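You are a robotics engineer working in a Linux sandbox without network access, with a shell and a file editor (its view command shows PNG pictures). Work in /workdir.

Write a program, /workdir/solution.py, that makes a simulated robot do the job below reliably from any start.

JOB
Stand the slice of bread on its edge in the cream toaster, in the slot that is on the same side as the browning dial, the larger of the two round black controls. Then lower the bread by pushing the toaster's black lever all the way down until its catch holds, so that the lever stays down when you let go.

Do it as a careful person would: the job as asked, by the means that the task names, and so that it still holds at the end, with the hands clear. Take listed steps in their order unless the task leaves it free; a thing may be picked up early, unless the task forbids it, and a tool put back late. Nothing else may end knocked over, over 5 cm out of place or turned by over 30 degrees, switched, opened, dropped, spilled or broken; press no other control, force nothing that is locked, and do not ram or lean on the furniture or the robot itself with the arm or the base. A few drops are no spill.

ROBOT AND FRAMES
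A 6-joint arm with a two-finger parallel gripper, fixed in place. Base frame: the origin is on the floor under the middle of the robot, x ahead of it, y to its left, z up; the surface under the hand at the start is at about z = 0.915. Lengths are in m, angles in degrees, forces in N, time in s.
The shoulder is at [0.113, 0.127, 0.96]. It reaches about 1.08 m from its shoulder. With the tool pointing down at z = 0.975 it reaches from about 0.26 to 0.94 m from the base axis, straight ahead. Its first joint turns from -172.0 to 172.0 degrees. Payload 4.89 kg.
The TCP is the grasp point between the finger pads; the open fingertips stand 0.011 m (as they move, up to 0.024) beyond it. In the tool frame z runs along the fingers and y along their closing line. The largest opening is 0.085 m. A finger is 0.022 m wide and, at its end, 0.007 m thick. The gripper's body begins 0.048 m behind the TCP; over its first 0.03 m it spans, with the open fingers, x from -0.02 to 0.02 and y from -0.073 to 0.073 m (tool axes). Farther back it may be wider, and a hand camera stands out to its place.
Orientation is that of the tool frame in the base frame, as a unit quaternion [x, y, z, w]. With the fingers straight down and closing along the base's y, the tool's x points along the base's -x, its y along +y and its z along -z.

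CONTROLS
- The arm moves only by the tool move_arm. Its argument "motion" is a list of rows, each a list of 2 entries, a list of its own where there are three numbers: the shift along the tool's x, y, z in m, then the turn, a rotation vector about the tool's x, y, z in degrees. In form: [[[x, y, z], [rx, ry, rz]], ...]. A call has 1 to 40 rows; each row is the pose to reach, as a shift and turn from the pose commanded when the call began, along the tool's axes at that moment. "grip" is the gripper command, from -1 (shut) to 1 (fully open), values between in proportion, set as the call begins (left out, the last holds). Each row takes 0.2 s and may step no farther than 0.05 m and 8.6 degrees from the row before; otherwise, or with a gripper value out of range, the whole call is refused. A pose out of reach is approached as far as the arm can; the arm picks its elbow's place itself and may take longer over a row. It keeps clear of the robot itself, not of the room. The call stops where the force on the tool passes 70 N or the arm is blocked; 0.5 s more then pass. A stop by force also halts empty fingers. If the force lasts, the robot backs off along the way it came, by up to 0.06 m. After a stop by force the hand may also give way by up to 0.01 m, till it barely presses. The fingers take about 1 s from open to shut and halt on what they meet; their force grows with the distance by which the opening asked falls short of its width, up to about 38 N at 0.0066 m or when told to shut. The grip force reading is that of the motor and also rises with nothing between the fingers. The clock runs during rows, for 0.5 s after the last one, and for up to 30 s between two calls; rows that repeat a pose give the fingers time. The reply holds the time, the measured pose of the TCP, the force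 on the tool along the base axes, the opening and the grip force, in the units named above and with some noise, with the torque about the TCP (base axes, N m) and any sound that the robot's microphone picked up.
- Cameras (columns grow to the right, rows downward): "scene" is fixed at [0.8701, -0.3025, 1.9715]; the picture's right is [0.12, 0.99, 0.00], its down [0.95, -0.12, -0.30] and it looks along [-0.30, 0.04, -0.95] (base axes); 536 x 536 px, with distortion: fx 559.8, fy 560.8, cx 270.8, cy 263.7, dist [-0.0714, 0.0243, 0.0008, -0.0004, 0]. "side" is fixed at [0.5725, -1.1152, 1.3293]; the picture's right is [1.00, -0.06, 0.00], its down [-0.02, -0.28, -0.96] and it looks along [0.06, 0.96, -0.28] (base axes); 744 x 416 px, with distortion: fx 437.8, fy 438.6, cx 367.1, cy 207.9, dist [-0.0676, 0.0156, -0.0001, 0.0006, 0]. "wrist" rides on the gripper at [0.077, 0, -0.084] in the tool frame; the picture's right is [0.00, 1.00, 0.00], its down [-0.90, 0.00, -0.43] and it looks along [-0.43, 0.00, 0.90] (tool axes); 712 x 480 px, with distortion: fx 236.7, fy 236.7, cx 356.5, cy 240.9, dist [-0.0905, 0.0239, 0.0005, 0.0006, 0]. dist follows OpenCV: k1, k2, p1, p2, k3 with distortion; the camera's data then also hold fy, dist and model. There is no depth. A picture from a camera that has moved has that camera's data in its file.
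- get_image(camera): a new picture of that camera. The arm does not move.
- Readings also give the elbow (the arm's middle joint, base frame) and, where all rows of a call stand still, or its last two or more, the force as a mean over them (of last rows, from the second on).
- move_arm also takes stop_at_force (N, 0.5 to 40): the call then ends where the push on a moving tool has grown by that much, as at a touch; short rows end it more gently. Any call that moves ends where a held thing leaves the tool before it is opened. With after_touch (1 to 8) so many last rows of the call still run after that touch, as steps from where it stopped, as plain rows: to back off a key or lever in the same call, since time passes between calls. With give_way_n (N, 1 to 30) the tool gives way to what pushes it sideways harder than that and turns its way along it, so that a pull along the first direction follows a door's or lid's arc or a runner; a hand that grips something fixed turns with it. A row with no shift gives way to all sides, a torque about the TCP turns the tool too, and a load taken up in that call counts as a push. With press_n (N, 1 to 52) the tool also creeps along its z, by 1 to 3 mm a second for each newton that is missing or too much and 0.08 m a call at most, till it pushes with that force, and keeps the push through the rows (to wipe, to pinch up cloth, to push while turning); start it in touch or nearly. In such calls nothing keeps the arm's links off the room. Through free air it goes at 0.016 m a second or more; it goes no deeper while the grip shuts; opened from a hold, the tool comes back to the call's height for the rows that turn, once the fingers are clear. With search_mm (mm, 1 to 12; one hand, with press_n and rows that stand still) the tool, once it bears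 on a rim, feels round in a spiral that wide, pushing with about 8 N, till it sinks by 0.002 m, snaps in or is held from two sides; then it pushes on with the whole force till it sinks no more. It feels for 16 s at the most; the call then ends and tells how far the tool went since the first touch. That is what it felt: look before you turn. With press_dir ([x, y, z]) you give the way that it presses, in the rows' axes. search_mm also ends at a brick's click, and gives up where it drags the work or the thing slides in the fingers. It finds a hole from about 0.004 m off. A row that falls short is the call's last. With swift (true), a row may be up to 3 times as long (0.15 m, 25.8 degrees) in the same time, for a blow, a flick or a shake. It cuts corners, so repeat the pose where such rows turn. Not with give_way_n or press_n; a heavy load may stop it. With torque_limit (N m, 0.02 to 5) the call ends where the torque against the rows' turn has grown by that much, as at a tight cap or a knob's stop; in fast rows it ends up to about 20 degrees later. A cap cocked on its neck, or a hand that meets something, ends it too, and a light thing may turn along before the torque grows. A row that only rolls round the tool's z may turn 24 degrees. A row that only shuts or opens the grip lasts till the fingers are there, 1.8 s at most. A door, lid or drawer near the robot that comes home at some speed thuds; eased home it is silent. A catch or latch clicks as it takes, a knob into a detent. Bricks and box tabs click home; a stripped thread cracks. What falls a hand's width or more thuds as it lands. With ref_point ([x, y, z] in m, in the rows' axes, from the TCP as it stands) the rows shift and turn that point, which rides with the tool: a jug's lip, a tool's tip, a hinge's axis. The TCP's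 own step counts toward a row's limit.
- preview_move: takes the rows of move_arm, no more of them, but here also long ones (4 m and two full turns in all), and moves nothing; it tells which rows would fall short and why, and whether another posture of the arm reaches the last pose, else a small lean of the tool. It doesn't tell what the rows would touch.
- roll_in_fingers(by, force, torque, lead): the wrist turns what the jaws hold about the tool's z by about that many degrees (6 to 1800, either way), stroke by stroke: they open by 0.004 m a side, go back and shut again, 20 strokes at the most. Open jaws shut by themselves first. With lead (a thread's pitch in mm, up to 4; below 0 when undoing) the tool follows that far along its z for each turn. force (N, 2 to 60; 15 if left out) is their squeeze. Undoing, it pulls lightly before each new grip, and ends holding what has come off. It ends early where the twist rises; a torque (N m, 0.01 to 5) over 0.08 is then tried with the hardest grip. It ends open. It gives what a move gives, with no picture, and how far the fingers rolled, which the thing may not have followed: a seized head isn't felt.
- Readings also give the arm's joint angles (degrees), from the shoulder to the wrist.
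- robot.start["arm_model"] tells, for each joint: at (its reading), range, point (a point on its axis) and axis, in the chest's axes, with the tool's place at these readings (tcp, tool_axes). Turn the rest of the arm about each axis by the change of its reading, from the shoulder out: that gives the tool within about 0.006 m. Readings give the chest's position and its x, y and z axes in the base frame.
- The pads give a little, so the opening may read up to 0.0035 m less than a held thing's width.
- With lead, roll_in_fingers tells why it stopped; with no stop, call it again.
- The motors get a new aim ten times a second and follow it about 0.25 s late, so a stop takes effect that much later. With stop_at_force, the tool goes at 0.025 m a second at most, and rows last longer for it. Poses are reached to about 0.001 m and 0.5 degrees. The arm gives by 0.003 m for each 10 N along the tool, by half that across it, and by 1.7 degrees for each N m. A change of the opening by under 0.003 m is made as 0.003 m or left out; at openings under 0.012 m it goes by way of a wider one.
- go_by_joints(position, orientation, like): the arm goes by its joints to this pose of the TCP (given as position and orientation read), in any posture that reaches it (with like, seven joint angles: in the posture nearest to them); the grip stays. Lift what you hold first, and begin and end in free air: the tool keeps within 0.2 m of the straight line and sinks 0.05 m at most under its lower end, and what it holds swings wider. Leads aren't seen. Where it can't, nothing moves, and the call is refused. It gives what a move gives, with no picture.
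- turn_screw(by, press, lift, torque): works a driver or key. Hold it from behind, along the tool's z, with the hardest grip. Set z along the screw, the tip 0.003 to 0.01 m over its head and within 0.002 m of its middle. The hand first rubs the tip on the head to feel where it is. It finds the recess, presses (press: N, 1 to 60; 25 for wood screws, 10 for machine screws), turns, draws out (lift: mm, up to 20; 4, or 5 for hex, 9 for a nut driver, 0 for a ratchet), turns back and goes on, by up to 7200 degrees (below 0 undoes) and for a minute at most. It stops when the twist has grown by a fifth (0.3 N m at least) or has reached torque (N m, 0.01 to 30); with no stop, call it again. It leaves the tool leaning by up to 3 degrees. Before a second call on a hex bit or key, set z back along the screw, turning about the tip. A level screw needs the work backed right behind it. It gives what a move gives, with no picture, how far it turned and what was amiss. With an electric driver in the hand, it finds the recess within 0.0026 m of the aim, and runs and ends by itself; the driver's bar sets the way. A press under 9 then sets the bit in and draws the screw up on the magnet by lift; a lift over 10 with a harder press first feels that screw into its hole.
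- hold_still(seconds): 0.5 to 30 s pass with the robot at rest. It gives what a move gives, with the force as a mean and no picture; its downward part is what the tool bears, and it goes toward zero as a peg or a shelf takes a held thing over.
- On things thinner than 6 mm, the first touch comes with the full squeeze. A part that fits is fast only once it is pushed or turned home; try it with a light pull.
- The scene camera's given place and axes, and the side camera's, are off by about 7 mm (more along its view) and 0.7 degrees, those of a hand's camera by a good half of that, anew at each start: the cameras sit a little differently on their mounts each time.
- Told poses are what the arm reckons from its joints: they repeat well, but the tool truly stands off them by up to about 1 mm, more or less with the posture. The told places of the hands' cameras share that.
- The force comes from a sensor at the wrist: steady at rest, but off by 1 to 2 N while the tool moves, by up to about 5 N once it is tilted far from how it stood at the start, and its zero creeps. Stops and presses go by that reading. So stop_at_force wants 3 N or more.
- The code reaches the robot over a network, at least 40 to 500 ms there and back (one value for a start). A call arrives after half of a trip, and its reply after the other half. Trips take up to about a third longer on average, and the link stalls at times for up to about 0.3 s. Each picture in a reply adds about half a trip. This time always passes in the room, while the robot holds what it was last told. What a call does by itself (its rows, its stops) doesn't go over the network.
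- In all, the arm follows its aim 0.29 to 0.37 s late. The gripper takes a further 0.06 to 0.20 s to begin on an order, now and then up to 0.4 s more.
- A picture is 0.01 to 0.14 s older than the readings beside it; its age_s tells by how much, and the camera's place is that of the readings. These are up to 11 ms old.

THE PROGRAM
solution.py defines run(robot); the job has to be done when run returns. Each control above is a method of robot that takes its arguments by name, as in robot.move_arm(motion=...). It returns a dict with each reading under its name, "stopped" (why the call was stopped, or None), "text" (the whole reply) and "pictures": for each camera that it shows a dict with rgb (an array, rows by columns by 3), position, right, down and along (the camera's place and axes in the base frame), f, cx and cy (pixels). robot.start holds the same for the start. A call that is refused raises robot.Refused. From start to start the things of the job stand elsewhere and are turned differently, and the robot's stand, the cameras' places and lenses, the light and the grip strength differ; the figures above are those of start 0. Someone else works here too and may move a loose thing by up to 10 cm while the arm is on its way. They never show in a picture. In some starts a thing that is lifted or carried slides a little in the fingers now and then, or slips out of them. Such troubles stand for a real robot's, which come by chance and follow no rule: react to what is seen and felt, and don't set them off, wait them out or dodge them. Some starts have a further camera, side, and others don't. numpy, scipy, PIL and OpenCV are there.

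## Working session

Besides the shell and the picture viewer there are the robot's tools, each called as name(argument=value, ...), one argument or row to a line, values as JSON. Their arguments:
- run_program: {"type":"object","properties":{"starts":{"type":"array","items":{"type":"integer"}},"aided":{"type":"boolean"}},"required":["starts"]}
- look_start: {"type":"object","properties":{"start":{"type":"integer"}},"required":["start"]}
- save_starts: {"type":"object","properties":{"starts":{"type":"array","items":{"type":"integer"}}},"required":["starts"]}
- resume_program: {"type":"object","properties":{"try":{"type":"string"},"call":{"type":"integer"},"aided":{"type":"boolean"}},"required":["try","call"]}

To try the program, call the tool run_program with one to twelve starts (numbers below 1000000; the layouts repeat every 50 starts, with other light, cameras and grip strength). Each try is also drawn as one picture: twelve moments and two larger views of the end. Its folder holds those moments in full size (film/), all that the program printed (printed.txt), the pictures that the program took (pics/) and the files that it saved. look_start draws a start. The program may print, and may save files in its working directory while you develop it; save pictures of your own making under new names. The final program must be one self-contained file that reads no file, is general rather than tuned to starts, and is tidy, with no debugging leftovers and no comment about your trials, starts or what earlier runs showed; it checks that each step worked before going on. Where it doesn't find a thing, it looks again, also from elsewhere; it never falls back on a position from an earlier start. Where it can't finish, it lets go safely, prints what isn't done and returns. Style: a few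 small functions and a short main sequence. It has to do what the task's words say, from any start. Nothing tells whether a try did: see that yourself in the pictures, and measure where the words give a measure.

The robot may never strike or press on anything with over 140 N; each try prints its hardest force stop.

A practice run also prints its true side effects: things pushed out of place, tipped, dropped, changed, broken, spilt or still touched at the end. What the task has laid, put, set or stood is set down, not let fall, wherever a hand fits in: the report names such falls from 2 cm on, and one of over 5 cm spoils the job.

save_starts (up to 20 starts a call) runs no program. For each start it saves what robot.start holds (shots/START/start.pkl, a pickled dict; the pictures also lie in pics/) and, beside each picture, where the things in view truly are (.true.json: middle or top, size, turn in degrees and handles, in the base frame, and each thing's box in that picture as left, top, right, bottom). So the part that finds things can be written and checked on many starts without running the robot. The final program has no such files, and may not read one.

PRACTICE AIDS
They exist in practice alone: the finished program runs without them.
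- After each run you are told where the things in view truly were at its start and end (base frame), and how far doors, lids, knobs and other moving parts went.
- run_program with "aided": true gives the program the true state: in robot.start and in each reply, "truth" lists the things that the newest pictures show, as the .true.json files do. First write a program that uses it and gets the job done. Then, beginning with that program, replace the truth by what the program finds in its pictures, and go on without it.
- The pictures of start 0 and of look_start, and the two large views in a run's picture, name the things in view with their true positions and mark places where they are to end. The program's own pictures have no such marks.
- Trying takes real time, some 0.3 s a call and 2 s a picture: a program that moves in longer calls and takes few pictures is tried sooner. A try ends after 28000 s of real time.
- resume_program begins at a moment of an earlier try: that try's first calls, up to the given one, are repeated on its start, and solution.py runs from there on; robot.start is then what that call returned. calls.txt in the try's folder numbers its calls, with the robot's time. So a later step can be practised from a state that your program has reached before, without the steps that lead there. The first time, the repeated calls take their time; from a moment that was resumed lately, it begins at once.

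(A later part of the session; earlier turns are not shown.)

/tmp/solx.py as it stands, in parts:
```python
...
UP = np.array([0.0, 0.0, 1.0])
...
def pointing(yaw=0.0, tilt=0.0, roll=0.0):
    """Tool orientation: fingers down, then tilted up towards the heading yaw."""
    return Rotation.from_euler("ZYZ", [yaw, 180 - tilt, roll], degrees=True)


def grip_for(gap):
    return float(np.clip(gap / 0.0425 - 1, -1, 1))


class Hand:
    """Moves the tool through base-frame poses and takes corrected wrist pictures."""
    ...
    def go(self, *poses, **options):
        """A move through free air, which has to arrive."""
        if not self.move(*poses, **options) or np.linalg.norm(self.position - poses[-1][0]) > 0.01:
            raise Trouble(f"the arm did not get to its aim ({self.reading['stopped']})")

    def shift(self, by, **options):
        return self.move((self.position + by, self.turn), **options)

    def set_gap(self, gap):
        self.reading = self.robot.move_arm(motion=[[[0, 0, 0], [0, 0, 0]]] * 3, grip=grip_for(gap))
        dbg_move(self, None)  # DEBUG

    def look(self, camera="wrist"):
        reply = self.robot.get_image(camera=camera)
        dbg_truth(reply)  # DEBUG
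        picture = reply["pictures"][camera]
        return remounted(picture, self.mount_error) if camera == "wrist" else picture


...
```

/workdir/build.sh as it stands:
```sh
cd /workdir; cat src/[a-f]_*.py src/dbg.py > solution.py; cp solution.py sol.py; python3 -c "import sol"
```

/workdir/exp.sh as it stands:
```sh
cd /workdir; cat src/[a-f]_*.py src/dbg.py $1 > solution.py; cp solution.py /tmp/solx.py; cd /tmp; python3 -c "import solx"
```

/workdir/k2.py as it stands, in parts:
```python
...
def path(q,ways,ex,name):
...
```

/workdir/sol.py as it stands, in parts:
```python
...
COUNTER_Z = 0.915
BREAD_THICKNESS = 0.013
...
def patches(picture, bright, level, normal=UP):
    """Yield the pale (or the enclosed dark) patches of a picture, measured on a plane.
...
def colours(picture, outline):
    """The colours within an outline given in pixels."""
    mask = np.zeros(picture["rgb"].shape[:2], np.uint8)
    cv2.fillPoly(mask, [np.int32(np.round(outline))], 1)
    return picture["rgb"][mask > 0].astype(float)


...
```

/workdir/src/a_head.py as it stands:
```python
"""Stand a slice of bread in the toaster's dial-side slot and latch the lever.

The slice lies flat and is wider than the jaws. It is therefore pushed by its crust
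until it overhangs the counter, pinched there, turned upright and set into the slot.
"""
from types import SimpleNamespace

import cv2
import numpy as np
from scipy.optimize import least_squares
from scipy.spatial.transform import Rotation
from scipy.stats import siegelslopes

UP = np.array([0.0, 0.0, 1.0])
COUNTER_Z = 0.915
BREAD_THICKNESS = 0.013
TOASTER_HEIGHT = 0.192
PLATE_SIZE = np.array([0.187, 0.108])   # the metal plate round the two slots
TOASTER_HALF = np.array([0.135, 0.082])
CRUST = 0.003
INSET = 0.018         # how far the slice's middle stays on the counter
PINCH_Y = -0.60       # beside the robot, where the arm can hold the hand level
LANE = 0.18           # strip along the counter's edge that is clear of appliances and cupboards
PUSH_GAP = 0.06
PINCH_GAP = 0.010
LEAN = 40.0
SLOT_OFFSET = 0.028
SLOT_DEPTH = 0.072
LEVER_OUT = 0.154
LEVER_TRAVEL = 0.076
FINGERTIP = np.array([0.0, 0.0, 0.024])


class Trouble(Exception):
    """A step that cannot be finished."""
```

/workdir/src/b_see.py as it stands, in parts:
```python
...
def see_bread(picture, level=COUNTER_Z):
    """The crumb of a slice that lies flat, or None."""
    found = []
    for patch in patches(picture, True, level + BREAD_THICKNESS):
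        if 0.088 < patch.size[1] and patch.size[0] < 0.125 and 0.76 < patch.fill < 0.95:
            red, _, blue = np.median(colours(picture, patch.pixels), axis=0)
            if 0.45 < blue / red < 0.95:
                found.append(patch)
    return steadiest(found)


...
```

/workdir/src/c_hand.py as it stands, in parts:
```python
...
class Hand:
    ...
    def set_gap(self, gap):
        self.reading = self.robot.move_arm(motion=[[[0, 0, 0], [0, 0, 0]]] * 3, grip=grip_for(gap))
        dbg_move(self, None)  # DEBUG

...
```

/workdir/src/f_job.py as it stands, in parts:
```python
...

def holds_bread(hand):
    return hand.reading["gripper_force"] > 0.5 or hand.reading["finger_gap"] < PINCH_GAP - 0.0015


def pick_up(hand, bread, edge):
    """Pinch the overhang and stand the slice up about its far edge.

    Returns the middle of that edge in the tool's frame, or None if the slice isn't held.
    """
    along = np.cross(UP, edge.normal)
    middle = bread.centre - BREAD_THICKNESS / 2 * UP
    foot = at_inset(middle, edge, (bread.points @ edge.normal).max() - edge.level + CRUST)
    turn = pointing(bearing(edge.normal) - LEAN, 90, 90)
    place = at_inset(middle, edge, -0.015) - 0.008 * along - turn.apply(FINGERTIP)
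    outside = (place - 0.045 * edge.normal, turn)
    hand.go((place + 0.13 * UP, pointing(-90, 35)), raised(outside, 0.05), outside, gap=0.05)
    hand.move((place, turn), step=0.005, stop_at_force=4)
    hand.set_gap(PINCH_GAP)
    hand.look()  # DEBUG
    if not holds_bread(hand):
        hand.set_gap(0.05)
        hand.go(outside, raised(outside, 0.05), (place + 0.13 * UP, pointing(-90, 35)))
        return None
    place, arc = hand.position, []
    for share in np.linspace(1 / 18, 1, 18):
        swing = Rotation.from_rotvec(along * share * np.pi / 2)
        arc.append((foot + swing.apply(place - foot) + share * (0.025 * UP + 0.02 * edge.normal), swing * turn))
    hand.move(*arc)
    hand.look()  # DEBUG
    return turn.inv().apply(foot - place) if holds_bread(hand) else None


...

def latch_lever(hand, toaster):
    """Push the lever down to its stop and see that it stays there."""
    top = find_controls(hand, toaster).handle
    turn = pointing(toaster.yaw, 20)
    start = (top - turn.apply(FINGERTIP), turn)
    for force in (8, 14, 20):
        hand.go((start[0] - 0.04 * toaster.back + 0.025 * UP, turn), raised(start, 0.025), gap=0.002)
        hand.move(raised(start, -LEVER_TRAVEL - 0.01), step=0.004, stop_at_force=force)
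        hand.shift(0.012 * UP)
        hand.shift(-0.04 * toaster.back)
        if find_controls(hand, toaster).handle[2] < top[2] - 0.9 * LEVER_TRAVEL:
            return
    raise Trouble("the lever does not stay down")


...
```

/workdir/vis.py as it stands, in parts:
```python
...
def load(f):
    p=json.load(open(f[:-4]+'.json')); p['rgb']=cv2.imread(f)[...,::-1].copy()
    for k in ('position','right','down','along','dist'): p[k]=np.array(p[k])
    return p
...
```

resume_program(
  try="runs/012_start16",
  call=59,
  aided=true,
)

```text
start 16: the program ran to its end; ended at 143 s after 20 calls; force stops 0; side effects: toaster lever was not taken as far as it goes; picture: runs/013_start16/film.png
truly, at the start (base frame, m): slice of bread middle [0.807, -0.588, 0.922]; right toaster slot top [0.917, -0.338, 1.035], turned 0.0 degrees; toaster lever middle [0.886, -0.31, 1.041], slid to -0.0 (shut 0.0, open 0.076)
truly, at the end (base frame, m): slice of bread middle [0.504, -0.587, 0.921]; right toaster slot top [0.917, -0.338, 1.035], turned 0.0 degrees; toaster lever middle [0.886, -0.31, 1.041], slid to -0.0 (shut 0.0, open 0.076); dishwasher heat dry button middle [0.498, -0.767, 0.803], slid to -0.0 (shut 0.0, open 0.002); dishwasher normal button middle [0.498, -0.831, 0.803], slid to -0.0 (shut 0.0, open 0.002); toaster browning dial middle [0.777, -0.34, 0.953], turned to 100.0 degrees (shut 0.0, open 250.0); dishwasher door middle [0.538, -0.682, 0.503], turned to -0.0 degrees (shut 0.0, open 89.0)
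truly, parts that move: toaster lever slides from 0 (shut) to 76 (open) mm: -0 at the start, -0 to -0 on the way, -0 at the end; toaster cancel button slides from 0 (shut) to 2 (open) mm: -0 at the start, -0 to -0 on the way, -0 at the end; toaster browning dial turns from 0 (shut) to 250 (open) degrees: 100 at the start, 100 to 100 on the way, 100 at the end; kitchen scale tare button slides from 0 (shut) to 2 (open) mm: -0 at the start, -0 to -0 on the way, -0 at the end; dial turns from 0 (shut) to 355 (open) degrees: 0 at the start, 0 to 0 on the way, 0 at the end; kettle lid turns from 0 (shut) to 82 (open) degrees: -0 at the start, -0 to -0 on the way, -0 at the end; left top drawer slides from 0 (shut) to 480 (open) mm: 0 at the start, 0 to 0 on the way, 0 at the end; kettle switch turns from 0 (shut) to 14 (open) degrees: 0 at the start, 0 to 0 on the way, 0 at the end
ASK 0.009
mv t=108.7 [ 0.4521 -0.5794  0.9216] err None F [-1.2, -1.0, -0.4] gap 0.0099 0.0  
   0.0099 0.1 [-1.3, -1.1, -0.2]
   0.0099 0.1 [-1.4, -0.9, -0.4]
mv t=113.8 [ 0.4521 -0.5794  0.9217] err None F [-1.1, -0.9, -0.4] gap 0.03 0.1  
ASK 0.008
mv t=115.8 [ 0.4521 -0.5794  0.9216] err None F [-1.6, -0.9, -0.3] gap 0.0084 0.1  
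   0.0084 0.1 [-1.1, -0.7, -0.4]
   0.0084 0.3 [-1.5, -1.2, -0.4]
mv t=121.0 [ 0.4521 -0.5794  0.9217] err None F [-1.5, -1.1, -0.3] gap 0.0304 0.0  
ASK 0.007
mv t=123.1 [ 0.4521 -0.5794  0.9216] err None F [-1.5, -1.0, -0.4] gap 0.0068 0.5  
   0.0068 0.6 [-1.3, -1.5, -0.4]
   0.0068 0.7 [-1.2, -1.0, -0.2]
mv t=128.2 [ 0.4521 -0.5794  0.9217] err None F [-1.3, -1.0, -0.2] gap 0.03 0.1  
ASK 0.006
mv t=130.2 [ 0.4521 -0.5794  0.9216] err None F [-1.4, -1.1, -0.6] gap 0.0065 0.7  
   0.0065 1.4 [-1.5, -1.2, -0.3]
   0.0061 1.1 [-1.1, -1.0, -0.4]
mv t=135.2 [ 0.4521 -0.5794  0.9217] err None F [-1.4, -0.9, -0.4] gap 0.0304 0.0  
ASK 0.005
mv t=137.2 [ 0.4521 -0.5794  0.9216] err None F [-1.4, -0.8, -0.3] gap 0.0046 4.5  
   0.0042 3.6 [-1.1, -1.1, -0.3]
   0.0042 3.4 [-1.5, -1.2, -0.3]
mv t=142.6 [ 0.4521 -0.5794  0.9217] err None F [-1.4, -1.1, 0.0] gap 0.03 0.0  
t: 140.4
position: [0.4521, -0.5794, 0.9217]
orientation: [0.642, 0.297, 0.299, 0.641]
contact_force: [-1.5, -1.2, -0.3]
mean force: [-1.36, -1.05, -0.34]
torque: [-0.04, 0.03, 0.25]
finger_gap: 0.0042
gripper_force: 3.4
joint angles: [-80.4, 55.5, 0.0, 109.5, 255.0, 49.8, 90.1]
elbow: [0.125, -0.3439, 1.2012]
chest position: [-0.0001, 0.0, 0.9599]
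chest axes: [[1.0, 0.0, 0.0], [0.0, 1.0, 0.0], [0.0, 0.0, 1.0]]
```

```bash
cd /workdir && for r in 009 010 011; do echo == $r; grep -n "gap 0.01\|gap 0.00\|ASK" runs/${r}_start0/printed.txt | cut -c1-170 | head -24; done; tail -45 runs/009_start0/solution.py | head -60
```

```text
== 009
48:mv t=56.6 [ 0.3514 -0.5838  0.9219] err None F [1.9, 1.1, 0.3] gap 0.0163 0.0  
49:mv t=57.9 [ 0.3514 -0.5838  0.9219] err None F [2.0, 1.1, 0.2] gap 0.0163 0.2  
51:mv t=59.3 [ 0.3514 -0.5838  0.9219] err None F [1.9, 1.1, 0.0] gap 0.0133 0.1  
52:mv t=60.6 [ 0.3514 -0.5838  0.9219] err None F [2.0, 0.9, 0.2] gap 0.0133 0.1  
54:mv t=62.1 [ 0.3514 -0.5838  0.9219] err None F [1.6, 1.1, 0.3] gap 0.0067 1.9  
55:mv t=63.4 [ 0.3514 -0.5838  0.9219] err None F [1.8, 1.0, 0.0] gap 0.0067 1.6  
57:mv t=64.8 [ 0.3514 -0.5838  0.9219] err None F [1.9, 0.9, 0.1] gap 0.0063 2.1  
58:mv t=66.1 [ 0.3514 -0.5838  0.9219] err None F [2.0, 0.9, -0.1] gap 0.0063 1.1  
== 010
1:mv t=57.0 [ 0.3515 -0.5839  0.9217] err None F [2.0, 1.1, 0.1] gap 0.0059 2.3  
2:mv t=58.3 [ 0.3515 -0.5839  0.9217] err None F [1.9, 1.0, 0.1] gap 0.0059 2.4  
4:mv t=60.1 [ 0.3512 -0.5829  0.9573] err [-0.3  1.   0.6] F [2.9, 0.6, -0.6] gap 0.0059 1.4  
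7:mv t=62.1 [ 0.4057 -0.5831  0.9872] err [-0.5 -0.2 -0.1] F [2.5, 0.7, -0.4] gap 0.0056 1.6  
8:mv t=65.5 [ 0.5055 -0.4997  1.0795] err [ 0.5  0.3 -0.5] F [0.5, -1.5, -0.6] gap 0.0056 1.9  
11:mv t=71.4 [ 0.5044 -0.4603  1.0808] err [-0.6 -0.3  0.8] F [1.7, -1.5, 0.0] gap 0.0056 1.3  
14:mv t=74.0 [ 0.5696 -0.2875  1.2497] err [-0.4  0.5 -0.3] F [1.4, -1.2, -0.1] gap 0.0056 0.7  
16:mv t=76.2 [ 0.8058 -0.2881  1.2449] err [ 0.8 -0.1 -0.1] F [0.9, -0.7, 0.0] gap 0.0056 1.3  
19:mv t=79.5 [ 0.8049 -0.2886  1.1906] err [-0.1 -0.6  0.6] F [1.2, -1.6, -0.2] gap 0.0056 1.3  
22:mv t=82.5 [ 0.8051 -0.2884  1.15  ] err [ 0.1 -0.4  0. ] F [1.3, -1.1, -0.2] gap 0.0056 1.2  
24:mv t=86.1 [ 0.8051 -0.2876  1.125 ] err [0.1 0.4 0. ] F [1.7, -0.9, 0.7] gap 0.0056 1.1  
== 011
        inset, askew = inset_of(bread.centre, edge), abs(wrap(bread.yaw - bearing(edge.normal), 90))
        lined_up = abs(bread.centre[1] - PINCH_Y) < 0.075 and askew < 12 + 600 * max(inset - INSET - 0.02, 0)
        if lined_up and inset < INSET + 0.005:
            return bread
        poses = None
        if lined_up and inset < 0.17:
            near = at_inset(bread.centre, edge, INSET)
            poses = plan_push(hand, bread, near - bread.centre, toaster)
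        if not poses:
            near = at_inset(np.array([0, PINCH_Y, bread.centre[2]]), edge, 0.13)
            poses = plan_push(hand, bread, near - bread.centre, toaster)
        if poses:
            push(hand, bread, poses)
        else:
            drag(hand, bread, near - bread.centre)
            near = hand.position * [1, 1, 0] + bread.centre[2] * UP
    raise Trouble("cannot bring the bread to the counter's edge")


def dbg_move(h, path):  # DEBUG
    r = h.reading  # DEBUG
    print("mv t=%.1f" % r["t"], h.position, "err", path and ((h.position - path[-1][0]) * 1000).round(1), "F", r["contact_force"], "gap", r["finger_gap"], r["gripper_force"], r["stopped"] or "", {k: v for k, v in r.items() if "sound" in k or "hear" in k} or "")  # DEBUG
def dbg_truth(reply):  # DEBUG
    for t in reply.get("truth") or []:  # DEBUG
        if "bread" in t["name"]: print("   TRUE", t["centre"], t.get("top_z"), t.get("corners") if VERB else "")  # DEBUG
VERB = False  # DEBUG
np.set_printoptions(suppress=True, linewidth=200)  # DEBUG
def run(robot):
    global VERB
    hand=Hand(robot)
    toaster=survey_toaster(hand)
    hand.go((toaster.top-0.24*toaster.back-0.03*UP,pointing(toaster.yaw,45))); hand.look()
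    edge=find_edge(hand); print('EDGE', at_inset(np.array([0,PINCH_Y,0]),edge,0))
    bread=bring_to_edge(hand,edge,toaster)
    VERB=True
    course=bearing(edge.normal)+wrap(bread.yaw-bearing(edge.normal),90)
    turn=pointing(course-40,90,-90)
    tip=at_inset(bread.centre,edge,-0.015)-0.008*heading(course+90); tip[2]=COUNTER_Z+0.007
    P=tip-turn.apply([0,0,0.024])
    out=P-0.045*edge.normal
    hand.go((out+0.08*UP,turn),(out,turn),gap=0.05); hand.look()
    hand.move((P,turn),step=0.005,stop_at_force=4); hand.look()
    for w in (0.016,0.013,0.010,0.007):
        hand.set_gap(w); hand.set_gap(w); hand.look()
    hand.look('side')
```

```bash
cd /workdir && sed -n 30,50p runs/009_start0/calls.txt; head -3 runs/010_start0/calls.txt; grep -n "t=5[0-9]" runs/009_start0/printed.txt | cut -c1-150
```

```text
30 40.8 s get_image
31 45.0 s move_arm
32 46.3 s move_arm
33 47.7 s move_arm
34 47.7 s get_image
35 51.7 s move_arm
36 51.8 s get_image
37 54.5 s move_arm
38 54.6 s get_image
39 56.6 s move_arm
40 57.9 s move_arm
41 58.0 s get_image
42 59.3 s move_arm
43 60.6 s move_arm
44 60.7 s get_image
45 62.1 s move_arm
46 63.4 s move_arm
47 63.4 s get_image
48 64.8 s move_arm
49 66.1 s move_arm
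50 66.2 s get_image
1 0.1 s get_image
2 3.4 s move_arm
3 3.5 s get_image
44:mv t=51.7 [ 0.3067 -0.5816  0.9229] err [0.4 1.1 0.9] F [2.9, 0.7, 0.1] gap 0.0503 0.1  
46:mv t=54.5 [ 0.3514 -0.5838  0.9219] err [ 0.1 -1.  -0.1] F [2.0, 1.0, 0.1] gap 0.0503 0.1  
48:mv t=56.6 [ 0.3514 -0.5838  0.9219] err None F [1.9, 1.1, 0.3] gap 0.0163 0.0  
49:mv t=57.9 [ 0.3514 -0.5838  0.9219] err None F [2.0, 1.1, 0.2] gap 0.0163 0.2  
51:mv t=59.3 [ 0.3514 -0.5838  0.9219] err None F [1.9, 1.1, 0.0] gap 0.0133 0.1  
```

```bash
cd /workdir && cat > /tmp/e1.py <<'E'

def run(robot):
    hand = Hand(robot)
    for g in (0.008, 0.007, 0.006, 0.005, 0.004, 0.010):
        print("ASK", g)
        hand.set_gap(g)
        for k in range(1):
            r = robot.hold_still(seconds=0.7); print("  ", r["finger_gap"], r["gripper_force"], r["contact_force"])
        hand.look()
        hand.set_gap(0.03)
    hand.shift(np.array([-0.05,0,0])); hand.shift(0.05*UP)
    hand.go((hand.position+[0.05,0,0.08], pointing(-90,35)), (hand.position+[0.15,0,0.05], pointing()), gap=0.085)
    hand.look()
E
sh exp.sh /tmp/e1.py
```

```text
(no output)
```

resume_program(
  try="runs/009_start0",
  call=37,
  aided=true,
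)

```text
start 0: the program ran to its end; ended at 95 s after 28 calls; force stops 0; side effects: toaster lever was not taken as far as it goes; picture: runs/014_start0/film.png
truly, at the start (base frame, m): slice of bread middle [0.664, -0.519, 0.922]; right toaster slot top [0.817, -0.288, 1.035], turned 0.0 degrees; toaster lever middle [0.786, -0.26, 1.041], slid to -0.0 (shut 0.0, open 0.076)
truly, at the end (base frame, m): slice of bread middle [0.405, -0.591, 0.921]; right toaster slot top [0.817, -0.288, 1.035], turned 0.0 degrees; toaster lever middle [0.786, -0.26, 1.041], slid to -0.0 (shut 0.0, open 0.076); toaster browning dial middle [0.677, -0.29, 0.953], turned to 100.0 degrees (shut 0.0, open 250.0)
truly, parts that move: toaster lever slides from 0 (shut) to 76 (open) mm: -0 at the start, -0 to -0 on the way, -0 at the end; toaster browning dial turns from 0 (shut) to 250 (open) degrees: 100 at the start, 100 to 100 on the way, 100 at the end; kitchen scale tare button slides from 0 (shut) to 2 (open) mm: -0 at the start, -0 to -0 on the way, -0 at the end; dial turns from 0 (shut) to 355 (open) degrees: 0 at the start, 0 to 0 on the way, 0 at the end; kettle lid turns from 0 (shut) to 82 (open) degrees: -0 at the start, -0 to -0 on the way, -0 at the end; left top drawer slides from 0 (shut) to 480 (open) mm: 0 at the start, 0 to 0 on the way, 0 at the end; kettle switch turns from 0 (shut) to 14 (open) degrees: 0 at the start, 0 to 0 on the way, 0 at the end; dishwasher door turns from 0 (shut) to 89 (open) degrees: -0 at the start, -0 to -0 on the way, -0 at the end
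ASK 0.008
mv t=56.7 [ 0.3515 -0.5836  0.9217] err None F [1.8, 0.9, 0.2] gap 0.003 9.2  
   0.0022 8.1 [1.9, 0.9, 0.2]
   TRUE [0.405, -0.591, 0.922] 0.928 
mv t=59.8 [ 0.3515 -0.5836  0.9218] err None F [1.9, 0.7, 0.1] gap 0.03 0.1  
ASK 0.007
mv t=61.5 [ 0.3515 -0.5836  0.9217] err None F [1.9, 1.3, 0.2] gap 0.0081 0.1  
   0.0081 0.1 [1.9, 1.1, 0.1]
   TRUE [0.405, -0.591, 0.921] 0.928 
mv t=64.6 [ 0.3515 -0.5836  0.9218] err None F [2.1, 1.2, 0.3] gap 0.03 0.1  
ASK 0.006
mv t=66.5 [ 0.3515 -0.5836  0.9217] err None F [1.9, 0.9, -0.1] gap 0.0059 0.3  
   0.0059 0.1 [1.9, 1.1, 0.0]
   TRUE [0.405, -0.591, 0.922] 0.928 
mv t=69.6 [ 0.3515 -0.5836  0.9218] err None F [1.7, 1.2, 0.2] gap 0.03 0.1  
ASK 0.005
mv t=71.5 [ 0.3515 -0.5836  0.9217] err None F [2.1, 1.0, 0.1] gap 0.0037 5.1  
   0.0037 4.2 [1.9, 1.0, 0.1]
   TRUE [0.405, -0.591, 0.922] 0.928 
mv t=74.9 [ 0.3515 -0.5836  0.9218] err None F [1.8, 1.0, 0.0] gap 0.03 0.1  
ASK 0.004
mv t=77.3 [ 0.3515 -0.5836  0.9217] err None F [1.8, 1.1, 0.1] gap 0.0011 31.8  
   0.0011 32.2 [2.0, 1.2, 0.2]
   TRUE [0.405, -0.591, 0.922] 0.928 
mv t=80.6 [ 0.3515 -0.5836  0.9218] err None F [1.8, 1.1, 0.2] gap 0.03 0.0  
ASK 0.01
mv t=82.3 [ 0.3515 -0.5836  0.9218] err None F [1.9, 1.0, 0.2] gap 0.01 0.0  
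   0.01 0.1 [2.0, 0.9, 0.2]
   TRUE [0.405, -0.591, 0.921] 0.928 
mv t=85.4 [ 0.3515 -0.5836  0.9218] err None F [2.1, 0.9, 0.2] gap 0.03 0.0  
mv t=86.7 [ 0.3009 -0.5834  0.9215] err [-0.6  0.2 -0.3] F [3.4, 1.4, -0.3] gap 0.03 0.0  
mv t=88.0 [ 0.301  -0.5832  0.972 ] err [0.1 0.2 0.5] F [2.6, 1.1, 0.2] gap 0.03 0.1  
mv t=95.0 [ 0.4507 -0.5828  1.022 ] err [-0.3  0.4  0. ] F [0.0, 0.5, 0.5] gap 0.0851 0.0  
   TRUE [0.405, -0.591, 0.921] 0.928
```

```bash
cd /workdir && ls runs/014_start0/pics | tail -16 | tr '\n' ' '; python3 - <<'E'
import cv2,glob,numpy as np
fs=sorted(glob.glob('runs/014_start0/pics/*wrist.png'))[-7:]
ims=[cv2.resize(cv2.imread(f)[150:400,280:440],None,fx=2,fy=2) for f in fs[:6]]
last=cv2.imread(fs[-1]); 
a=np.hstack(ims[:3]+[cv2.resize(last[30:280,230:480],None,fx=2,fy=2)]); b=np.hstack(ims[3:]+[np.zeros((500,500,3),np.uint8)])
cv2.imwrite('/tmp/m.png',np.vstack([a,b]))
E
```

```text
050_wrist.json 050_wrist.png 054_wrist.json 054_wrist.png 059_wrist.json 059_wrist.png 064_wrist.json 064_wrist.png 069_wrist.json 069_wrist.png 074_wrist.json 074_wrist.png 080_wrist.json 080_wrist.png 
```

View /tmp/m.png

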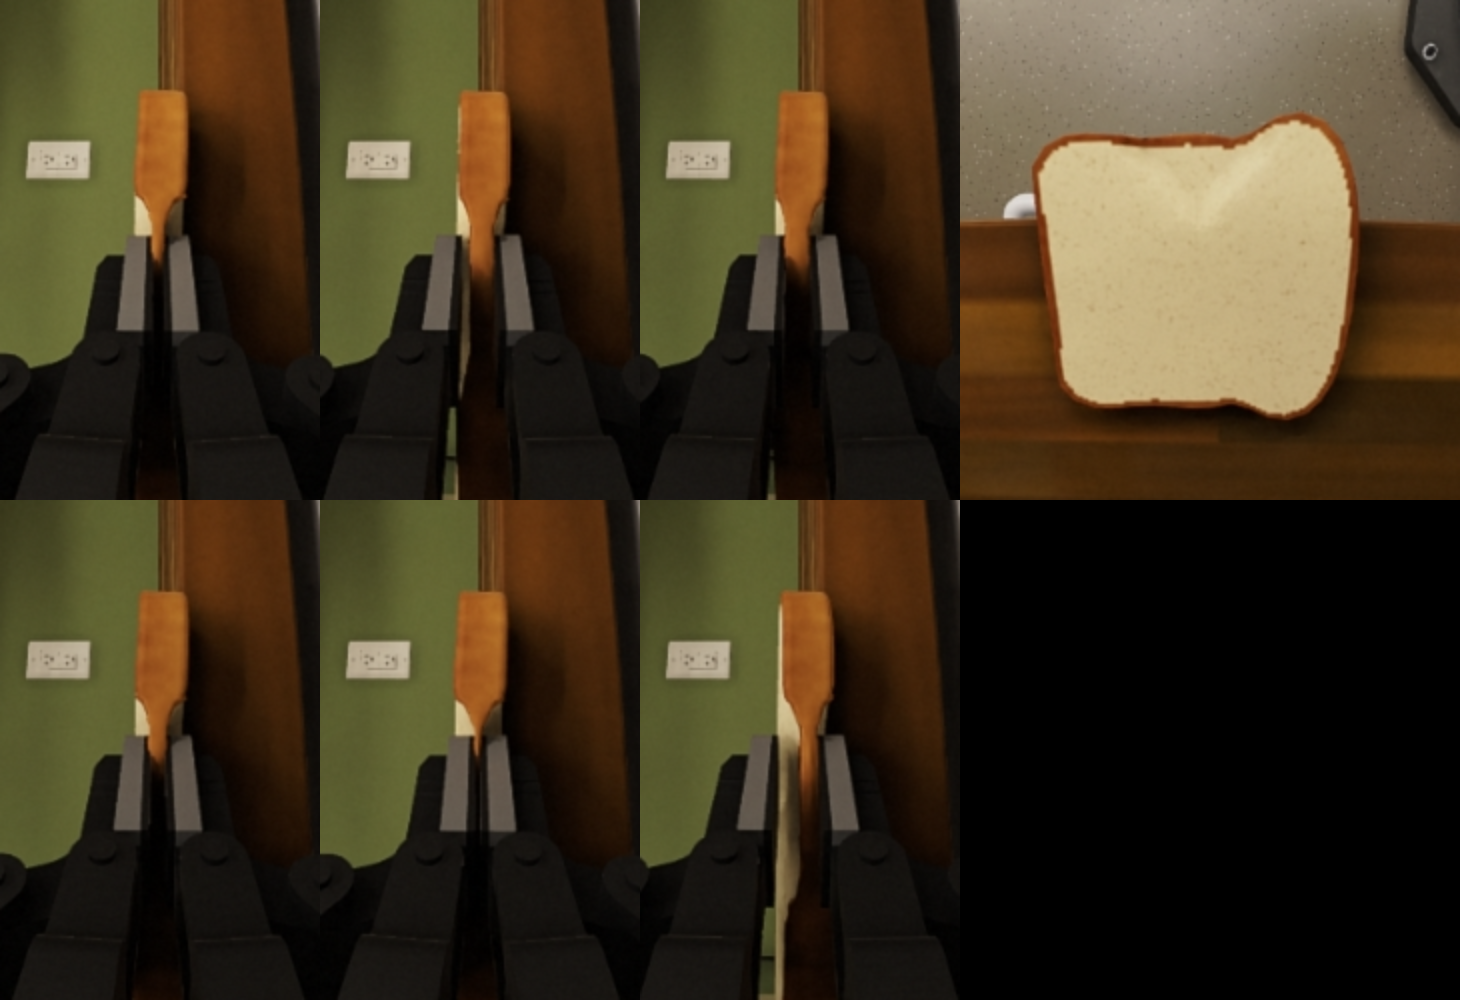

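```bash
cd /workdir && grep -n " 83.5 \| 81\.. " runs/012_start16/calls.txt; grep -n " 6[35]\.. " runs/012_start7/calls.txt; cat > /tmp/e1.py <<'E'

def run(robot):
    hand = Hand(robot)
    hand.set_gap(0.014)
    for g in np.arange(0.0105, 0.004, -0.0007):
        r = robot.move_arm(motion=[[[0,0,0],[0,0,0]]], grip=grip_for(g))
        r2 = robot.hold_still(seconds=0.5)
        print("ASK %.4f"%g, r["t"], r["finger_gap"], r["gripper_force"], r["stopped"], "|", r2["finger_gap"], r2["gripper_force"])
        if r2["gripper_force"]>6: break
E
sh exp.sh /tmp/e1.py
```

```text
48:48 81.4 s move_arm
49:49 83.5 s move_arm
36:36 63.5 s move_arm
37:37 65.8 s move_arm
```

resume_program(
  try="runs/009_start0",
  call=37,
  aided=true,
)

```text
start 0: the program ran to its end; ended at 70 s after 13 calls; force stops 0; side effects: bread slice is still touched; toaster lever was not taken as far as it goes; picture: runs/015_start0/film.png
truly, at the start (base frame, m): slice of bread middle [0.664, -0.519, 0.922]; right toaster slot top [0.817, -0.288, 1.035], turned 0.0 degrees; toaster lever middle [0.786, -0.26, 1.041], slid to -0.0 (shut 0.0, open 0.076)
truly, at the end (base frame, m): slice of bread middle [0.405, -0.591, 0.922]; right toaster slot top [0.817, -0.288, 1.035], turned 0.0 degrees; toaster lever middle [0.786, -0.26, 1.041], slid to -0.0 (shut 0.0, open 0.076); dishwasher heat dry button middle [0.398, -0.717, 0.803], slid to -0.0 (shut 0.0, open 0.002); dishwasher normal button middle [0.398, -0.781, 0.803], slid to -0.0 (shut 0.0, open 0.002); dishwasher quick button middle [0.398, -0.803, 0.803], slid to -0.0 (shut 0.0, open 0.002); dishwasher start button middle [0.398, -0.826, 0.803], slid to -0.0 (shut 0.0, open 0.002); dishwasher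 cancel button middle [0.398, -0.846, 0.803], slid to -0.0 (shut 0.0, open 0.002); dishwasher door middle [0.438, -0.632, 0.503], turned to -0.0 degrees (shut 0.0, open 89.0); toaster browning dial middle [0.677, -0.29, 0.953], turned to 100.0 degrees (shut 0.0, open 250.0)
truly, parts that move: toaster lever slides from 0 (shut) to 76 (open) mm: -0 at the start, -0 to -0 on the way, -0 at the end; dishwasher heat dry button slides from 0 (shut) to 2 (open) mm: -0 at the start, -0 to -0 on the way, -0 at the end; dishwasher normal button slides from 0 (shut) to 2 (open) mm: -0 at the start, -0 to -0 on the way, -0 at the end; dishwasher quick button slides from 0 (shut) to 2 (open) mm: -0 at the start, -0 to -0 on the way, -0 at the end; dishwasher start button slides from 0 (shut) to 2 (open) mm: -0 at the start, -0 to -0 on the way, -0 at the end; dishwasher cancel button slides from 0 (shut) to 2 (open) mm: -0 at the start, -0 to -0 on the way, -0 at the end; dishwasher door turns from 0 (shut) to 89 (open) degrees: -0 at the start, -0 to -0 on the way, -0 at the end; toaster browning dial turns from 0 (shut) to 250 (open) degrees: 100 at the start, 100 to 100 on the way, 100 at the end
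mv t=56.5 [ 0.3515 -0.5836  0.9217] err None F [1.9, 1.0, 0.1] gap 0.0144 0.1  
ASK 0.0105 58.1 0.0104 0.5 None | 0.0104 0.7
ASK 0.0098 60.0 0.0104 0.9 None | 0.0104 1.0
ASK 0.0091 62.2 0.0059 2.5 None | 0.0056 2.4
ASK 0.0084 64.9 0.0081 0.9 None | 0.0081 0.5
ASK 0.0077 66.9 0.0081 0.9 None | 0.0081 0.6
ASK 0.0070 69.0 0.0019 15.6 None | 0.0015 15.4
```

resume_program(
  try="runs/012_start16",
  call=48,
  aided=true,
)

```text
start 16: the program ran to its end; ended at 101 s after 13 calls; force stops 0; side effects: bread slice is still touched; toaster lever was not taken as far as it goes; picture: runs/016_start16/film.png
truly, at the start (base frame, m): slice of bread middle [0.807, -0.588, 0.922]; right toaster slot top [0.917, -0.338, 1.035], turned 0.0 degrees; toaster lever middle [0.886, -0.31, 1.041], slid to -0.0 (shut 0.0, open 0.076)
truly, at the end (base frame, m): slice of bread middle [0.504, -0.587, 0.922]; right toaster slot top [0.917, -0.338, 1.035], turned 0.0 degrees; toaster lever middle [0.886, -0.31, 1.041], slid to -0.0 (shut 0.0, open 0.076); dishwasher heat dry button middle [0.498, -0.767, 0.803], slid to -0.0 (shut 0.0, open 0.002); dishwasher normal button middle [0.498, -0.831, 0.803], slid to -0.0 (shut 0.0, open 0.002); dishwasher quick button middle [0.498, -0.853, 0.803], slid to -0.0 (shut 0.0, open 0.002); toaster browning dial middle [0.777, -0.34, 0.953], turned to 100.0 degrees (shut 0.0, open 250.0); dishwasher door middle [0.538, -0.682, 0.503], turned to -0.0 degrees (shut 0.0, open 89.0)
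truly, parts that move: toaster lever slides from 0 (shut) to 76 (open) mm: -0 at the start, -0 to -0 on the way, -0 at the end; toaster cancel button slides from 0 (shut) to 2 (open) mm: -0 at the start, -0 to -0 on the way, -0 at the end; toaster browning dial turns from 0 (shut) to 250 (open) degrees: 100 at the start, 100 to 100 on the way, 100 at the end; kitchen scale tare button slides from 0 (shut) to 2 (open) mm: -0 at the start, -0 to -0 on the way, -0 at the end; dial turns from 0 (shut) to 355 (open) degrees: 0 at the start, 0 to 0 on the way, 0 at the end; kettle lid turns from 0 (shut) to 82 (open) degrees: -0 at the start, -0 to -0 on the way, -0 at the end; left top drawer slides from 0 (shut) to 480 (open) mm: 0 at the start, 0 to 0 on the way, 0 at the end; kettle switch turns from 0 (shut) to 14 (open) degrees: 0 at the start, 0 to 0 on the way, 0 at the end
mv t=83.6 [ 0.4515 -0.5797  0.9214] err None F [-1.8, -0.6, -0.6] gap 0.0144 0.0  
ASK 0.0105 85.4 0.0103 1.0 None | 0.0103 0.9
ASK 0.0098 88.0 0.0103 0.5 None | 0.0103 0.2
ASK 0.0091 90.8 0.0057 3.7 None | 0.0053 3.0
ASK 0.0084 94.0 0.008 0.2 None | 0.008 0.9
ASK 0.0077 96.6 0.008 0.6 None | 0.008 0.2
ASK 0.0070 99.4 0.0015 18.3 None | 0.0015 18.7
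```

```bash
cd /workdir && cat > /tmp/e1.py <<'E'

def run(robot):
    hand = Hand(robot)
    for g in [0.0098]*2+[0.0095]*3+[0.0092]*3+[0.0089]*3+[0.0086]*3+[0.0083]*2:
        r0=robot.move_arm(motion=[[[0,0,0],[0,0,0]]], grip=grip_for(0.0145))
        r = robot.move_arm(motion=[[[0,0,0],[0,0,0]]], grip=grip_for(g))
        r2 = robot.hold_still(seconds=0.5)
        print("ASK %.4f"%g, r0["finger_gap"], r["finger_gap"], r["gripper_force"], r["stopped"], "|", r2["finger_gap"], r2["gripper_force"])
        if r2["gripper_force"]>7: break
E
sh exp.sh /tmp/e1.py
```

```text
(no output)
```

resume_program(
  try="runs/012_start7",
  call=36,
)

```text
start 7: the program ran to its end; ended at 123 s after 48 calls; force stops 0; side effects: bread slice is still touched; toaster lever was not taken as far as it goes; picture: runs/017_start7/film.png
truly, at the start (base frame, m): slice of bread middle [0.51, -0.461, 0.922]; right toaster slot top [0.817, -0.338, 1.035], turned 0.0 degrees; toaster lever middle [0.786, -0.31, 1.041], slid to -0.0 (shut 0.0, open 0.076)
truly, at the end (base frame, m): slice of bread middle [0.405, -0.596, 0.922]; right toaster slot top [0.817, -0.338, 1.035], turned 0.0 degrees; toaster lever middle [0.786, -0.31, 1.041], slid to -0.0 (shut 0.0, open 0.076); dishwasher heat dry button middle [0.398, -0.767, 0.803], slid to -0.0 (shut 0.0, open 0.002); dishwasher normal button middle [0.398, -0.831, 0.803], slid to -0.0 (shut 0.0, open 0.002); dishwasher quick button middle [0.398, -0.853, 0.803], slid to -0.0 (shut 0.0, open 0.002); toaster browning dial middle [0.677, -0.34, 0.953], turned to 100.0 degrees (shut 0.0, open 250.0); dishwasher door middle [0.438, -0.682, 0.503], turned to -0.0 degrees (shut 0.0, open 89.0)
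truly, parts that move: toaster lever slides from 0 (shut) to 76 (open) mm: -0 at the start, -0 to -0 on the way, -0 at the end; toaster browning dial turns from 0 (shut) to 250 (open) degrees: 100 at the start, 100 to 100 on the way, 100 at the end; toaster cancel button slides from 0 (shut) to 2 (open) mm: -0 at the start, -0 to -0 on the way, -0 at the end; kitchen scale tare button slides from 0 (shut) to 2 (open) mm: -0 at the start, -0 to -0 on the way, -0 at the end; dial turns from 0 (shut) to 355 (open) degrees: 0 at the start, 0 to 0 on the way, 0 at the end; left top drawer slides from 0 (shut) to 480 (open) mm: 0 at the start, 0 to 0 on the way, 0 at the end; kettle switch turns from 0 (shut) to 14 (open) degrees: 0 at the start, 0 to 0 on the way, 0 at the end; dishwasher door turns from 0 (shut) to 89 (open) degrees: -0 at the start, -0 to -0 on the way, -0 at the end
ASK 0.0098 0.0143 0.0068 1.8 None | 0.0068 2.0
ASK 0.0098 0.0149 0.0096 0.3 None | 0.0096 0.4
ASK 0.0095 0.0149 0.0096 0.9 None | 0.0096 0.4
ASK 0.0095 0.0149 0.0096 1.4 None | 0.0096 0.4
ASK 0.0095 0.0149 0.0099 0.2 None | 0.0099 1.2
ASK 0.0092 0.0149 0.0056 4.0 None | 0.0053 3.2
ASK 0.0092 0.0149 0.0099 0.0 None | 0.0099 0.1
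ASK 0.0092 0.0149 0.0099 0.1 None | 0.0099 0.0
ASK 0.0089 0.0152 0.0084 0.2 None | 0.0084 0.5
ASK 0.0089 0.0143 0.0087 0.1 None | 0.0087 0.2
ASK 0.0089 0.0149 0.0096 0.0 None | 0.0096 0.1
ASK 0.0086 0.0149 0.0081 0.7 None | 0.0081 0.4
ASK 0.0086 0.0149 0.0084 0.1 None | 0.0084 0.8
ASK 0.0086 0.0143 0.0087 0.2 None | 0.0087 0.7
ASK 0.0083 0.0149 0.0081 0.7 None | 0.0081 0.4
ASK 0.0083 0.0149 0.0081 0.2 None | 0.0081 0.9
```

resume_program(
  try="runs/012_start16",
  call=48,
)

```text
start 16: the program ran to its end; ended at 149 s after 48 calls; force stops 0; side effects: bread slice is still touched; toaster lever was not taken as far as it goes; picture: runs/018_start16/film.png
truly, at the start (base frame, m): slice of bread middle [0.807, -0.588, 0.922]; right toaster slot top [0.917, -0.338, 1.035], turned 0.0 degrees; toaster lever middle [0.886, -0.31, 1.041], slid to -0.0 (shut 0.0, open 0.076)
truly, at the end (base frame, m): slice of bread middle [0.504, -0.587, 0.921]; right toaster slot top [0.917, -0.338, 1.035], turned 0.0 degrees; toaster lever middle [0.886, -0.31, 1.041], slid to -0.0 (shut 0.0, open 0.076); dishwasher heat dry button middle [0.498, -0.767, 0.803], slid to -0.0 (shut 0.0, open 0.002); dishwasher normal button middle [0.498, -0.831, 0.803], slid to -0.0 (shut 0.0, open 0.002); dishwasher quick button middle [0.498, -0.853, 0.803], slid to -0.0 (shut 0.0, open 0.002); toaster browning dial middle [0.777, -0.34, 0.953], turned to 100.0 degrees (shut 0.0, open 250.0); dishwasher door middle [0.538, -0.682, 0.503], turned to -0.0 degrees (shut 0.0, open 89.0)
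truly, parts that move: toaster lever slides from 0 (shut) to 76 (open) mm: -0 at the start, -0 to -0 on the way, -0 at the end; dishwasher heat dry button slides from 0 (shut) to 2 (open) mm: -0 at the start, -0 to -0 on the way, -0 at the end; dishwasher normal button slides from 0 (shut) to 2 (open) mm: -0 at the start, -0 to -0 on the way, -0 at the end; toaster browning dial turns from 0 (shut) to 250 (open) degrees: 100 at the start, 100 to 100 on the way, 100 at the end; dishwasher door turns from 0 (shut) to 89 (open) degrees: -0 at the start, -0 to -0 on the way, -0 at the end; dishwasher quick button slides from 0 (shut) to 2 (open) mm: -0 at the start, -0 to -0 on the way, -0 at the end
ASK 0.0098 0.0144 0.0103 1.1 None | 0.0103 0.9
ASK 0.0098 0.0144 0.0095 0.7 None | 0.0091 1.4
ASK 0.0095 0.0144 0.0091 1.2 None | 0.0091 1.4
ASK 0.0095 0.0141 0.0049 3.9 None | 0.0046 3.1
ASK 0.0095 0.0148 0.0099 0.0 None | 0.0099 0.0
ASK 0.0092 0.0148 0.0099 0.0 None | 0.0099 0.1
ASK 0.0092 0.0148 0.0099 0.0 None | 0.0099 0.0
ASK 0.0092 0.0148 0.0099 0.0 None | 0.0099 0.0
ASK 0.0089 0.0152 0.008 0.0 None | 0.008 0.8
ASK 0.0089 0.0141 0.0084 0.0 None | 0.0084 0.0
ASK 0.0089 0.0144 0.0087 0.1 None | 0.0087 0.1
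ASK 0.0086 0.0148 0.008 0.0 None | 0.008 0.1
ASK 0.0086 0.0141 0.0084 0.2 None | 0.0084 0.2
ASK 0.0086 0.0144 0.0087 0.0 None | 0.0087 0.0
ASK 0.0083 0.0148 0.0076 0.6 None | 0.0076 0.3
ASK 0.0083 0.0144 0.0091 0.1 None | 0.0091 0.0
```

```bash
cd /workdir && ls shots/3 shots/3/pics; cat shots/3/pics/000_scene.true.json | head -c 900; cat > /tmp/t.py <<'E'
import sys,json,glob; sys.path.insert(0,'/workdir')
from sol import *
from vis import load
for n in range(30):
    tr=None
    for f in glob.glob(f'shots/{n}/pics/*.true.json'):
        d=json.load(open(f))
        for t in (d if isinstance(d,list) else d['things']):
            if 'bread' in t['name']: tr=np.array(t['centre'])
    for f in sorted(glob.glob(f'shots/{n}/pics/*.png')):
        p=load(f); good=[];bad=[]
        for patch in patches(p,True,COUNTER_Z+BREAD_THICKNESS):
            if 0.088<patch.size[1] and patch.size[0]<0.125 and patch.fill>0.76:
                c=np.median(colours(p,patch.pixels),axis=0)
                (good if np.linalg.norm(patch.centre[:2]-tr[:2])<0.06 else bad).append(np.r_[patch.centre[:2],patch.size,patch.fill,c[2]/c[0]])
        if good or bad: print(n,f[-9:-4],len(good),np.median(good,axis=0)[2:].round(3) if good else '', 'BAD',[b.round(2) for b in bad if 0.45<b[-1]<1.15])
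E
python3 /tmp/t.py
```

```text
shots/3:
pics
start.pkl

shots/3/pics:
000_scene.json
000_scene.png
000_scene.true.json
000_side.json
000_side.png
000_side.true.json
000_wrist.json
000_wrist.png
000_wrist.true.json
{"time_s": 0.0, "things": [{"name": "slice of bread", "centre": [0.684, -0.507, 0.922], "corners": [[0.752, -0.517, 0.925], [0.694, -0.439, 0.925], [0.616, -0.499, 0.922], [0.684, -0.575, 0.926]], "top_z": 0.928, "box": [129, 261, 204, 336]}, {"name": "right toaster slot", "top": [0.867, -0.238, 1.035], "size": [0.159, 0.026], "yaw": 0.0}, {"name": "toaster lever", "centre": [0.836, -0.21, 1.041], "handles": [[0.717, -0.21, 1.078]], "moves": "slides", "axis": [0.0, 0.0, -1.0], "now": -0.0, "shut_open": [0.0, 0.076], "box": [304, 312, 357, 468]}]}0 scene 11 [0.109 0.104 0.869 0.639] BAD []
0 _side 10 [0.111 0.105 0.868 0.652] BAD []
0 wrist 11 [0.107 0.103 0.859 0.679] BAD []
1 scene 11 [0.109 0.105 0.861 0.617] BAD []
1 _side 12 [0.109 0.104 0.867 0.643] BAD []
1 wrist 10 [0.105 0.1   0.859 0.639] BAD []
2 scene 18 [0.109 0.105 0.866 0.851] BAD []
2 _side 15 [0.107 0.102 0.87  0.784] BAD []
2 wrist 16 [0.11  0.104 0.861 0.844] BAD []
3 scene 12 [0.108 0.103 0.864 0.719] BAD []
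3 _side 13 [0.11  0.104 0.862 0.705] BAD []
4 scene 13 [0.11  0.105 0.863 0.7  ] BAD []
4 _side 13 [0.109 0.105 0.863 0.655] BAD []
5 scene 13 [0.108 0.103 0.862 0.705] BAD []
5 _side 14 [0.109 0.104 0.868 0.704] BAD []
5 wrist 15 [0.109 0.103 0.86  0.806] BAD []
6 scene 13 [0.11  0.105 0.867 0.71 ] BAD []
6 _side 13 [0.109 0.103 0.868 0.72 ] BAD []
6 wrist 14 [0.11  0.106 0.866 0.724] BAD []
7 scene 14 [0.109 0.104 0.868 0.708] BAD []
7 _side 15 [0.109 0.104 0.866 0.773] BAD []
7 wrist 14 [0.111 0.105 0.867 0.795] BAD []
8 scene 15 [0.109 0.104 0.862 0.757] BAD []
8 _side 16 [0.109 0.104 0.863 0.773] BAD []
9 scene 11 [0.109 0.104 0.863 0.635] BAD []
9 _side 12 [0.109 0.104 0.861 0.667] BAD []
10 scene 12 [0.11  0.104 0.871 0.649] BAD []
10 _side 14 [0.114 0.105 0.864 0.745] BAD []
10 wrist 14 [0.107 0.103 0.868 0.678] BAD []
11 scene 14 [0.11  0.104 0.865 0.727] BAD [array([ 1.33, -0.27,  0.12,  0.1 ,  0.8 ,  0.85]), array([ 1.33, -0.27,  0.12,  0.09,  0.8 ,  0.86]), array([ 1.33, -0.27,  0.12,  0.09,  0.79,  0.85]), array([ 1.33, -0.27,  0.12,  0.09,  0.79,  0.86]), array([ 1.33, -0.27,  0.12,  0.09,  0.78,  0.85]), array([ 1.33, -0.27,  0.12,  0.09,  0.77,  0.86])]
11 _side 12 [0.11  0.104 0.868 0.72 ] BAD []
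11 wrist 12 [0.106 0.1   0.867 0.721] BAD []
12 scene 11 [0.109 0.103 0.869 0.665] BAD []
12 _side 13 [0.109 0.105 0.864 0.696] BAD []
12 wrist 15 [0.11  0.105 0.868 0.741] BAD []
13 scene 13 [0.111 0.106 0.863 0.688] BAD []
13 _side 12 [0.108 0.103 0.867 0.724] BAD []
13 wrist 6 [0.107 0.101 0.819 0.88 ] BAD []
14 scene 14 [0.107 0.103 0.865 0.749] BAD []
14 _side 12 [0.109 0.105 0.859 0.639] BAD []
14 wrist 13 [0.111 0.106 0.863 0.723] BAD []
15 scene 11 [0.109 0.103 0.866 0.685] BAD []
15 _side 13 [0.109 0.103 0.866 0.712] BAD []
15 wrist 14 [0.112 0.106 0.867 0.72 ] BAD []
16 scene 12 [0.108 0.103 0.864 0.735] BAD []
16 _side 13 [0.11  0.105 0.862 0.709] BAD []
16 wrist 2 [0.108 0.09  0.809 0.704] BAD []
17 scene 10 [0.109 0.104 0.863 0.707] BAD []
17 _side 12 [0.109 0.104 0.862 0.729] BAD [array([ 1.23, -0.35,  0.11,  0.1 ,  0.8 ,  0.88]), array([ 1.23, -0.35,  0.11,  0.09,  0.81,  0.88]), array([ 1.23, -0.35,  0.11,  0.09,  0.79,  0.88]), array([ 1.23, -0.35,  0.11,  0.09,  0.8 ,  0.89]), array([ 1.23, -0.35,  0.1 ,  0.09,  0.78,  0.88])]
17 wrist 14 [0.11  0.105 0.86  0.729] BAD []
18 scene 14 [0.111 0.107 0.866 0.686] BAD []
18 _side 13 [0.11  0.104 0.867 0.717] BAD []
18 wrist 14 [0.11  0.106 0.864 0.698] BAD []
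19 scene 13 [0.11  0.106 0.865 0.772] BAD []
19 _side 13 [0.109 0.103 0.862 0.758] BAD []
19 wrist 4 [0.104 0.092 0.846 0.851] BAD []
20 scene 15 [0.11  0.105 0.863 0.753] BAD []
21 scene 17 [0.109 0.103 0.861 0.812] BAD []
21 _side 15 [0.109 0.103 0.862 0.77 ] BAD []
22 scene 11 [0.11  0.106 0.863 0.665] BAD []
22 _side 10 [0.112 0.107 0.862 0.641] BAD []
22 wrist 11 [0.11  0.104 0.865 0.633] BAD []
23 scene 12 [0.111 0.106 0.864 0.65 ] BAD []
23 _side 11 [0.109 0.104 0.862 0.634] BAD []
23 wrist 12 [0.108 0.101 0.858 0.689] BAD []
24 scene 12 [0.111 0.105 0.868 0.674] BAD []
24 _side 12 [0.11  0.105 0.863 0.67 ] BAD []
24 wrist 14 [0.11  0.104 0.86  0.698] BAD []
25 scene 10 [0.107 0.103 0.863 0.621] BAD []
25 _side 11 [0.109 0.104 0.861 0.608] BAD []
25 wrist 9 [0.107 0.101 0.864 0.634] BAD []
26 scene 14 [0.11  0.106 0.864 0.715] BAD []
26 _side 12 [0.109 0.105 0.862 0.696] BAD []
26 wrist 13 [0.11  0.104 0.861 0.706] BAD []
27 scene 13 [0.11  0.105 0.865 0.712] BAD []
27 _side 14 [0.11  0.105 0.864 0.728] BAD []
27 wrist 10 [0.111 0.105 0.862 0.654] BAD []
28 scene 14 [0.109 0.104 0.863 0.739] BAD []
28 _side 15 [0.11  0.105 0.864 0.745] BAD []
28 wrist 11 [0.107 0.102 0.866 0.686] BAD []
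29 scene 14 [0.109 0.105 0.872 0.724] BAD []
29 _side 15 [0.11  0.105 0.865 0.765] BAD []
29 wrist 11 [0.109 0.102 0.87  0.756] BAD []
```

```bash
cd /workdir && python3 - <<'E'
import re
def sub(f,a,b):
    s=open(f).read(); assert a in s,(f,a); open(f,'w').write(s.replace(a,b))
sub('src/b_see.py','if 0.088 < patch.size[1] and patch.size[0] < 0.125 and 0.76 < patch.fill < 0.95:','if 0.094 < patch.size[1] and patch.size[0] < 0.122 and 0.83 < patch.fill < 0.91:')
sub('src/b_see.py','0.45 < blue / red < 0.95','0.45 < blue / red < 1.1')
sub('src/a_head.py','PINCH_GAP = 0.010\n','')
sub('src/f_job.py','''def holds_bread(hand):
    return hand.reading["gripper_force"] > 0.5 or hand.reading["finger_gap"] < PINCH_GAP - 0.0015
''','''def holds_bread(hand):
    return hand.reading["gripper_force"] > 0.6


def pinch(hand):
    """Close a little farther each time until the fingers take hold, so as not to dent the crumb."""
    for gap in (0.0091, 0.0088, 0.0085, 0.008, 0.0075, 0.007, 0.006, 0.005):
        hand.set_gap(0.0145)
        hand.set_gap(gap)
        if hand.reading["gripper_force"] > 2:
            return True
    return False
''')
sub('src/f_job.py','''    hand.set_gap(PINCH_GAP)
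    hand.look()  # DEBUG
    if not holds_bread(hand):''','''    if not pinch(hand):''')
sub('src/f_job.py','gap=0.002','gap=0')
sub('src/c_hand.py','[[[0, 0, 0], [0, 0, 0]]] * 3','[[[0, 0, 0], [0, 0, 0]]]')
sub('src/f_job.py','''            break
    latch_lever(hand, toaster)''','''            return latch_lever(hand, toaster)''')
open('src/dbg.py','w').write('''
_log = open("log.txt", "w")  # DEBUG
def dbg(*a):  # DEBUG
    print(*a, file=_log, flush=True)  # DEBUG
def dbg_move(h, path):  # DEBUG
    r = h.reading  # DEBUG
    dbg("mv t=%.1f" % r["t"], h.position, "err", path and ((h.position - path[-1][0]) * 1000).round(1), "F", r["contact_force"], "gap", r["finger_gap"], r["gripper_force"], r["stopped"] or "", {k: v for k, v in r.items() if "sound" in k or "hear" in k} or "")  # DEBUG
def dbg_truth(reply):  # DEBUG
    for t in reply.get("truth") or []:  # DEBUG
        if "bread" in t["name"]: dbg("   TRUE", t["centre"], t.get("top_z"), t.get("corners"))  # DEBUG
np.set_printoptions(suppress=True, linewidth=200)  # DEBUG
''')
import glob
for f in glob.glob('src/[a-f]_*.py'):
    s=open(f).read(); s=re.sub(r'print\((.*)# DEBUG',r'dbg(\1# DEBUG',s); open(f,'w').write(s)
E
sh build.sh
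```

```text
(no output)
```

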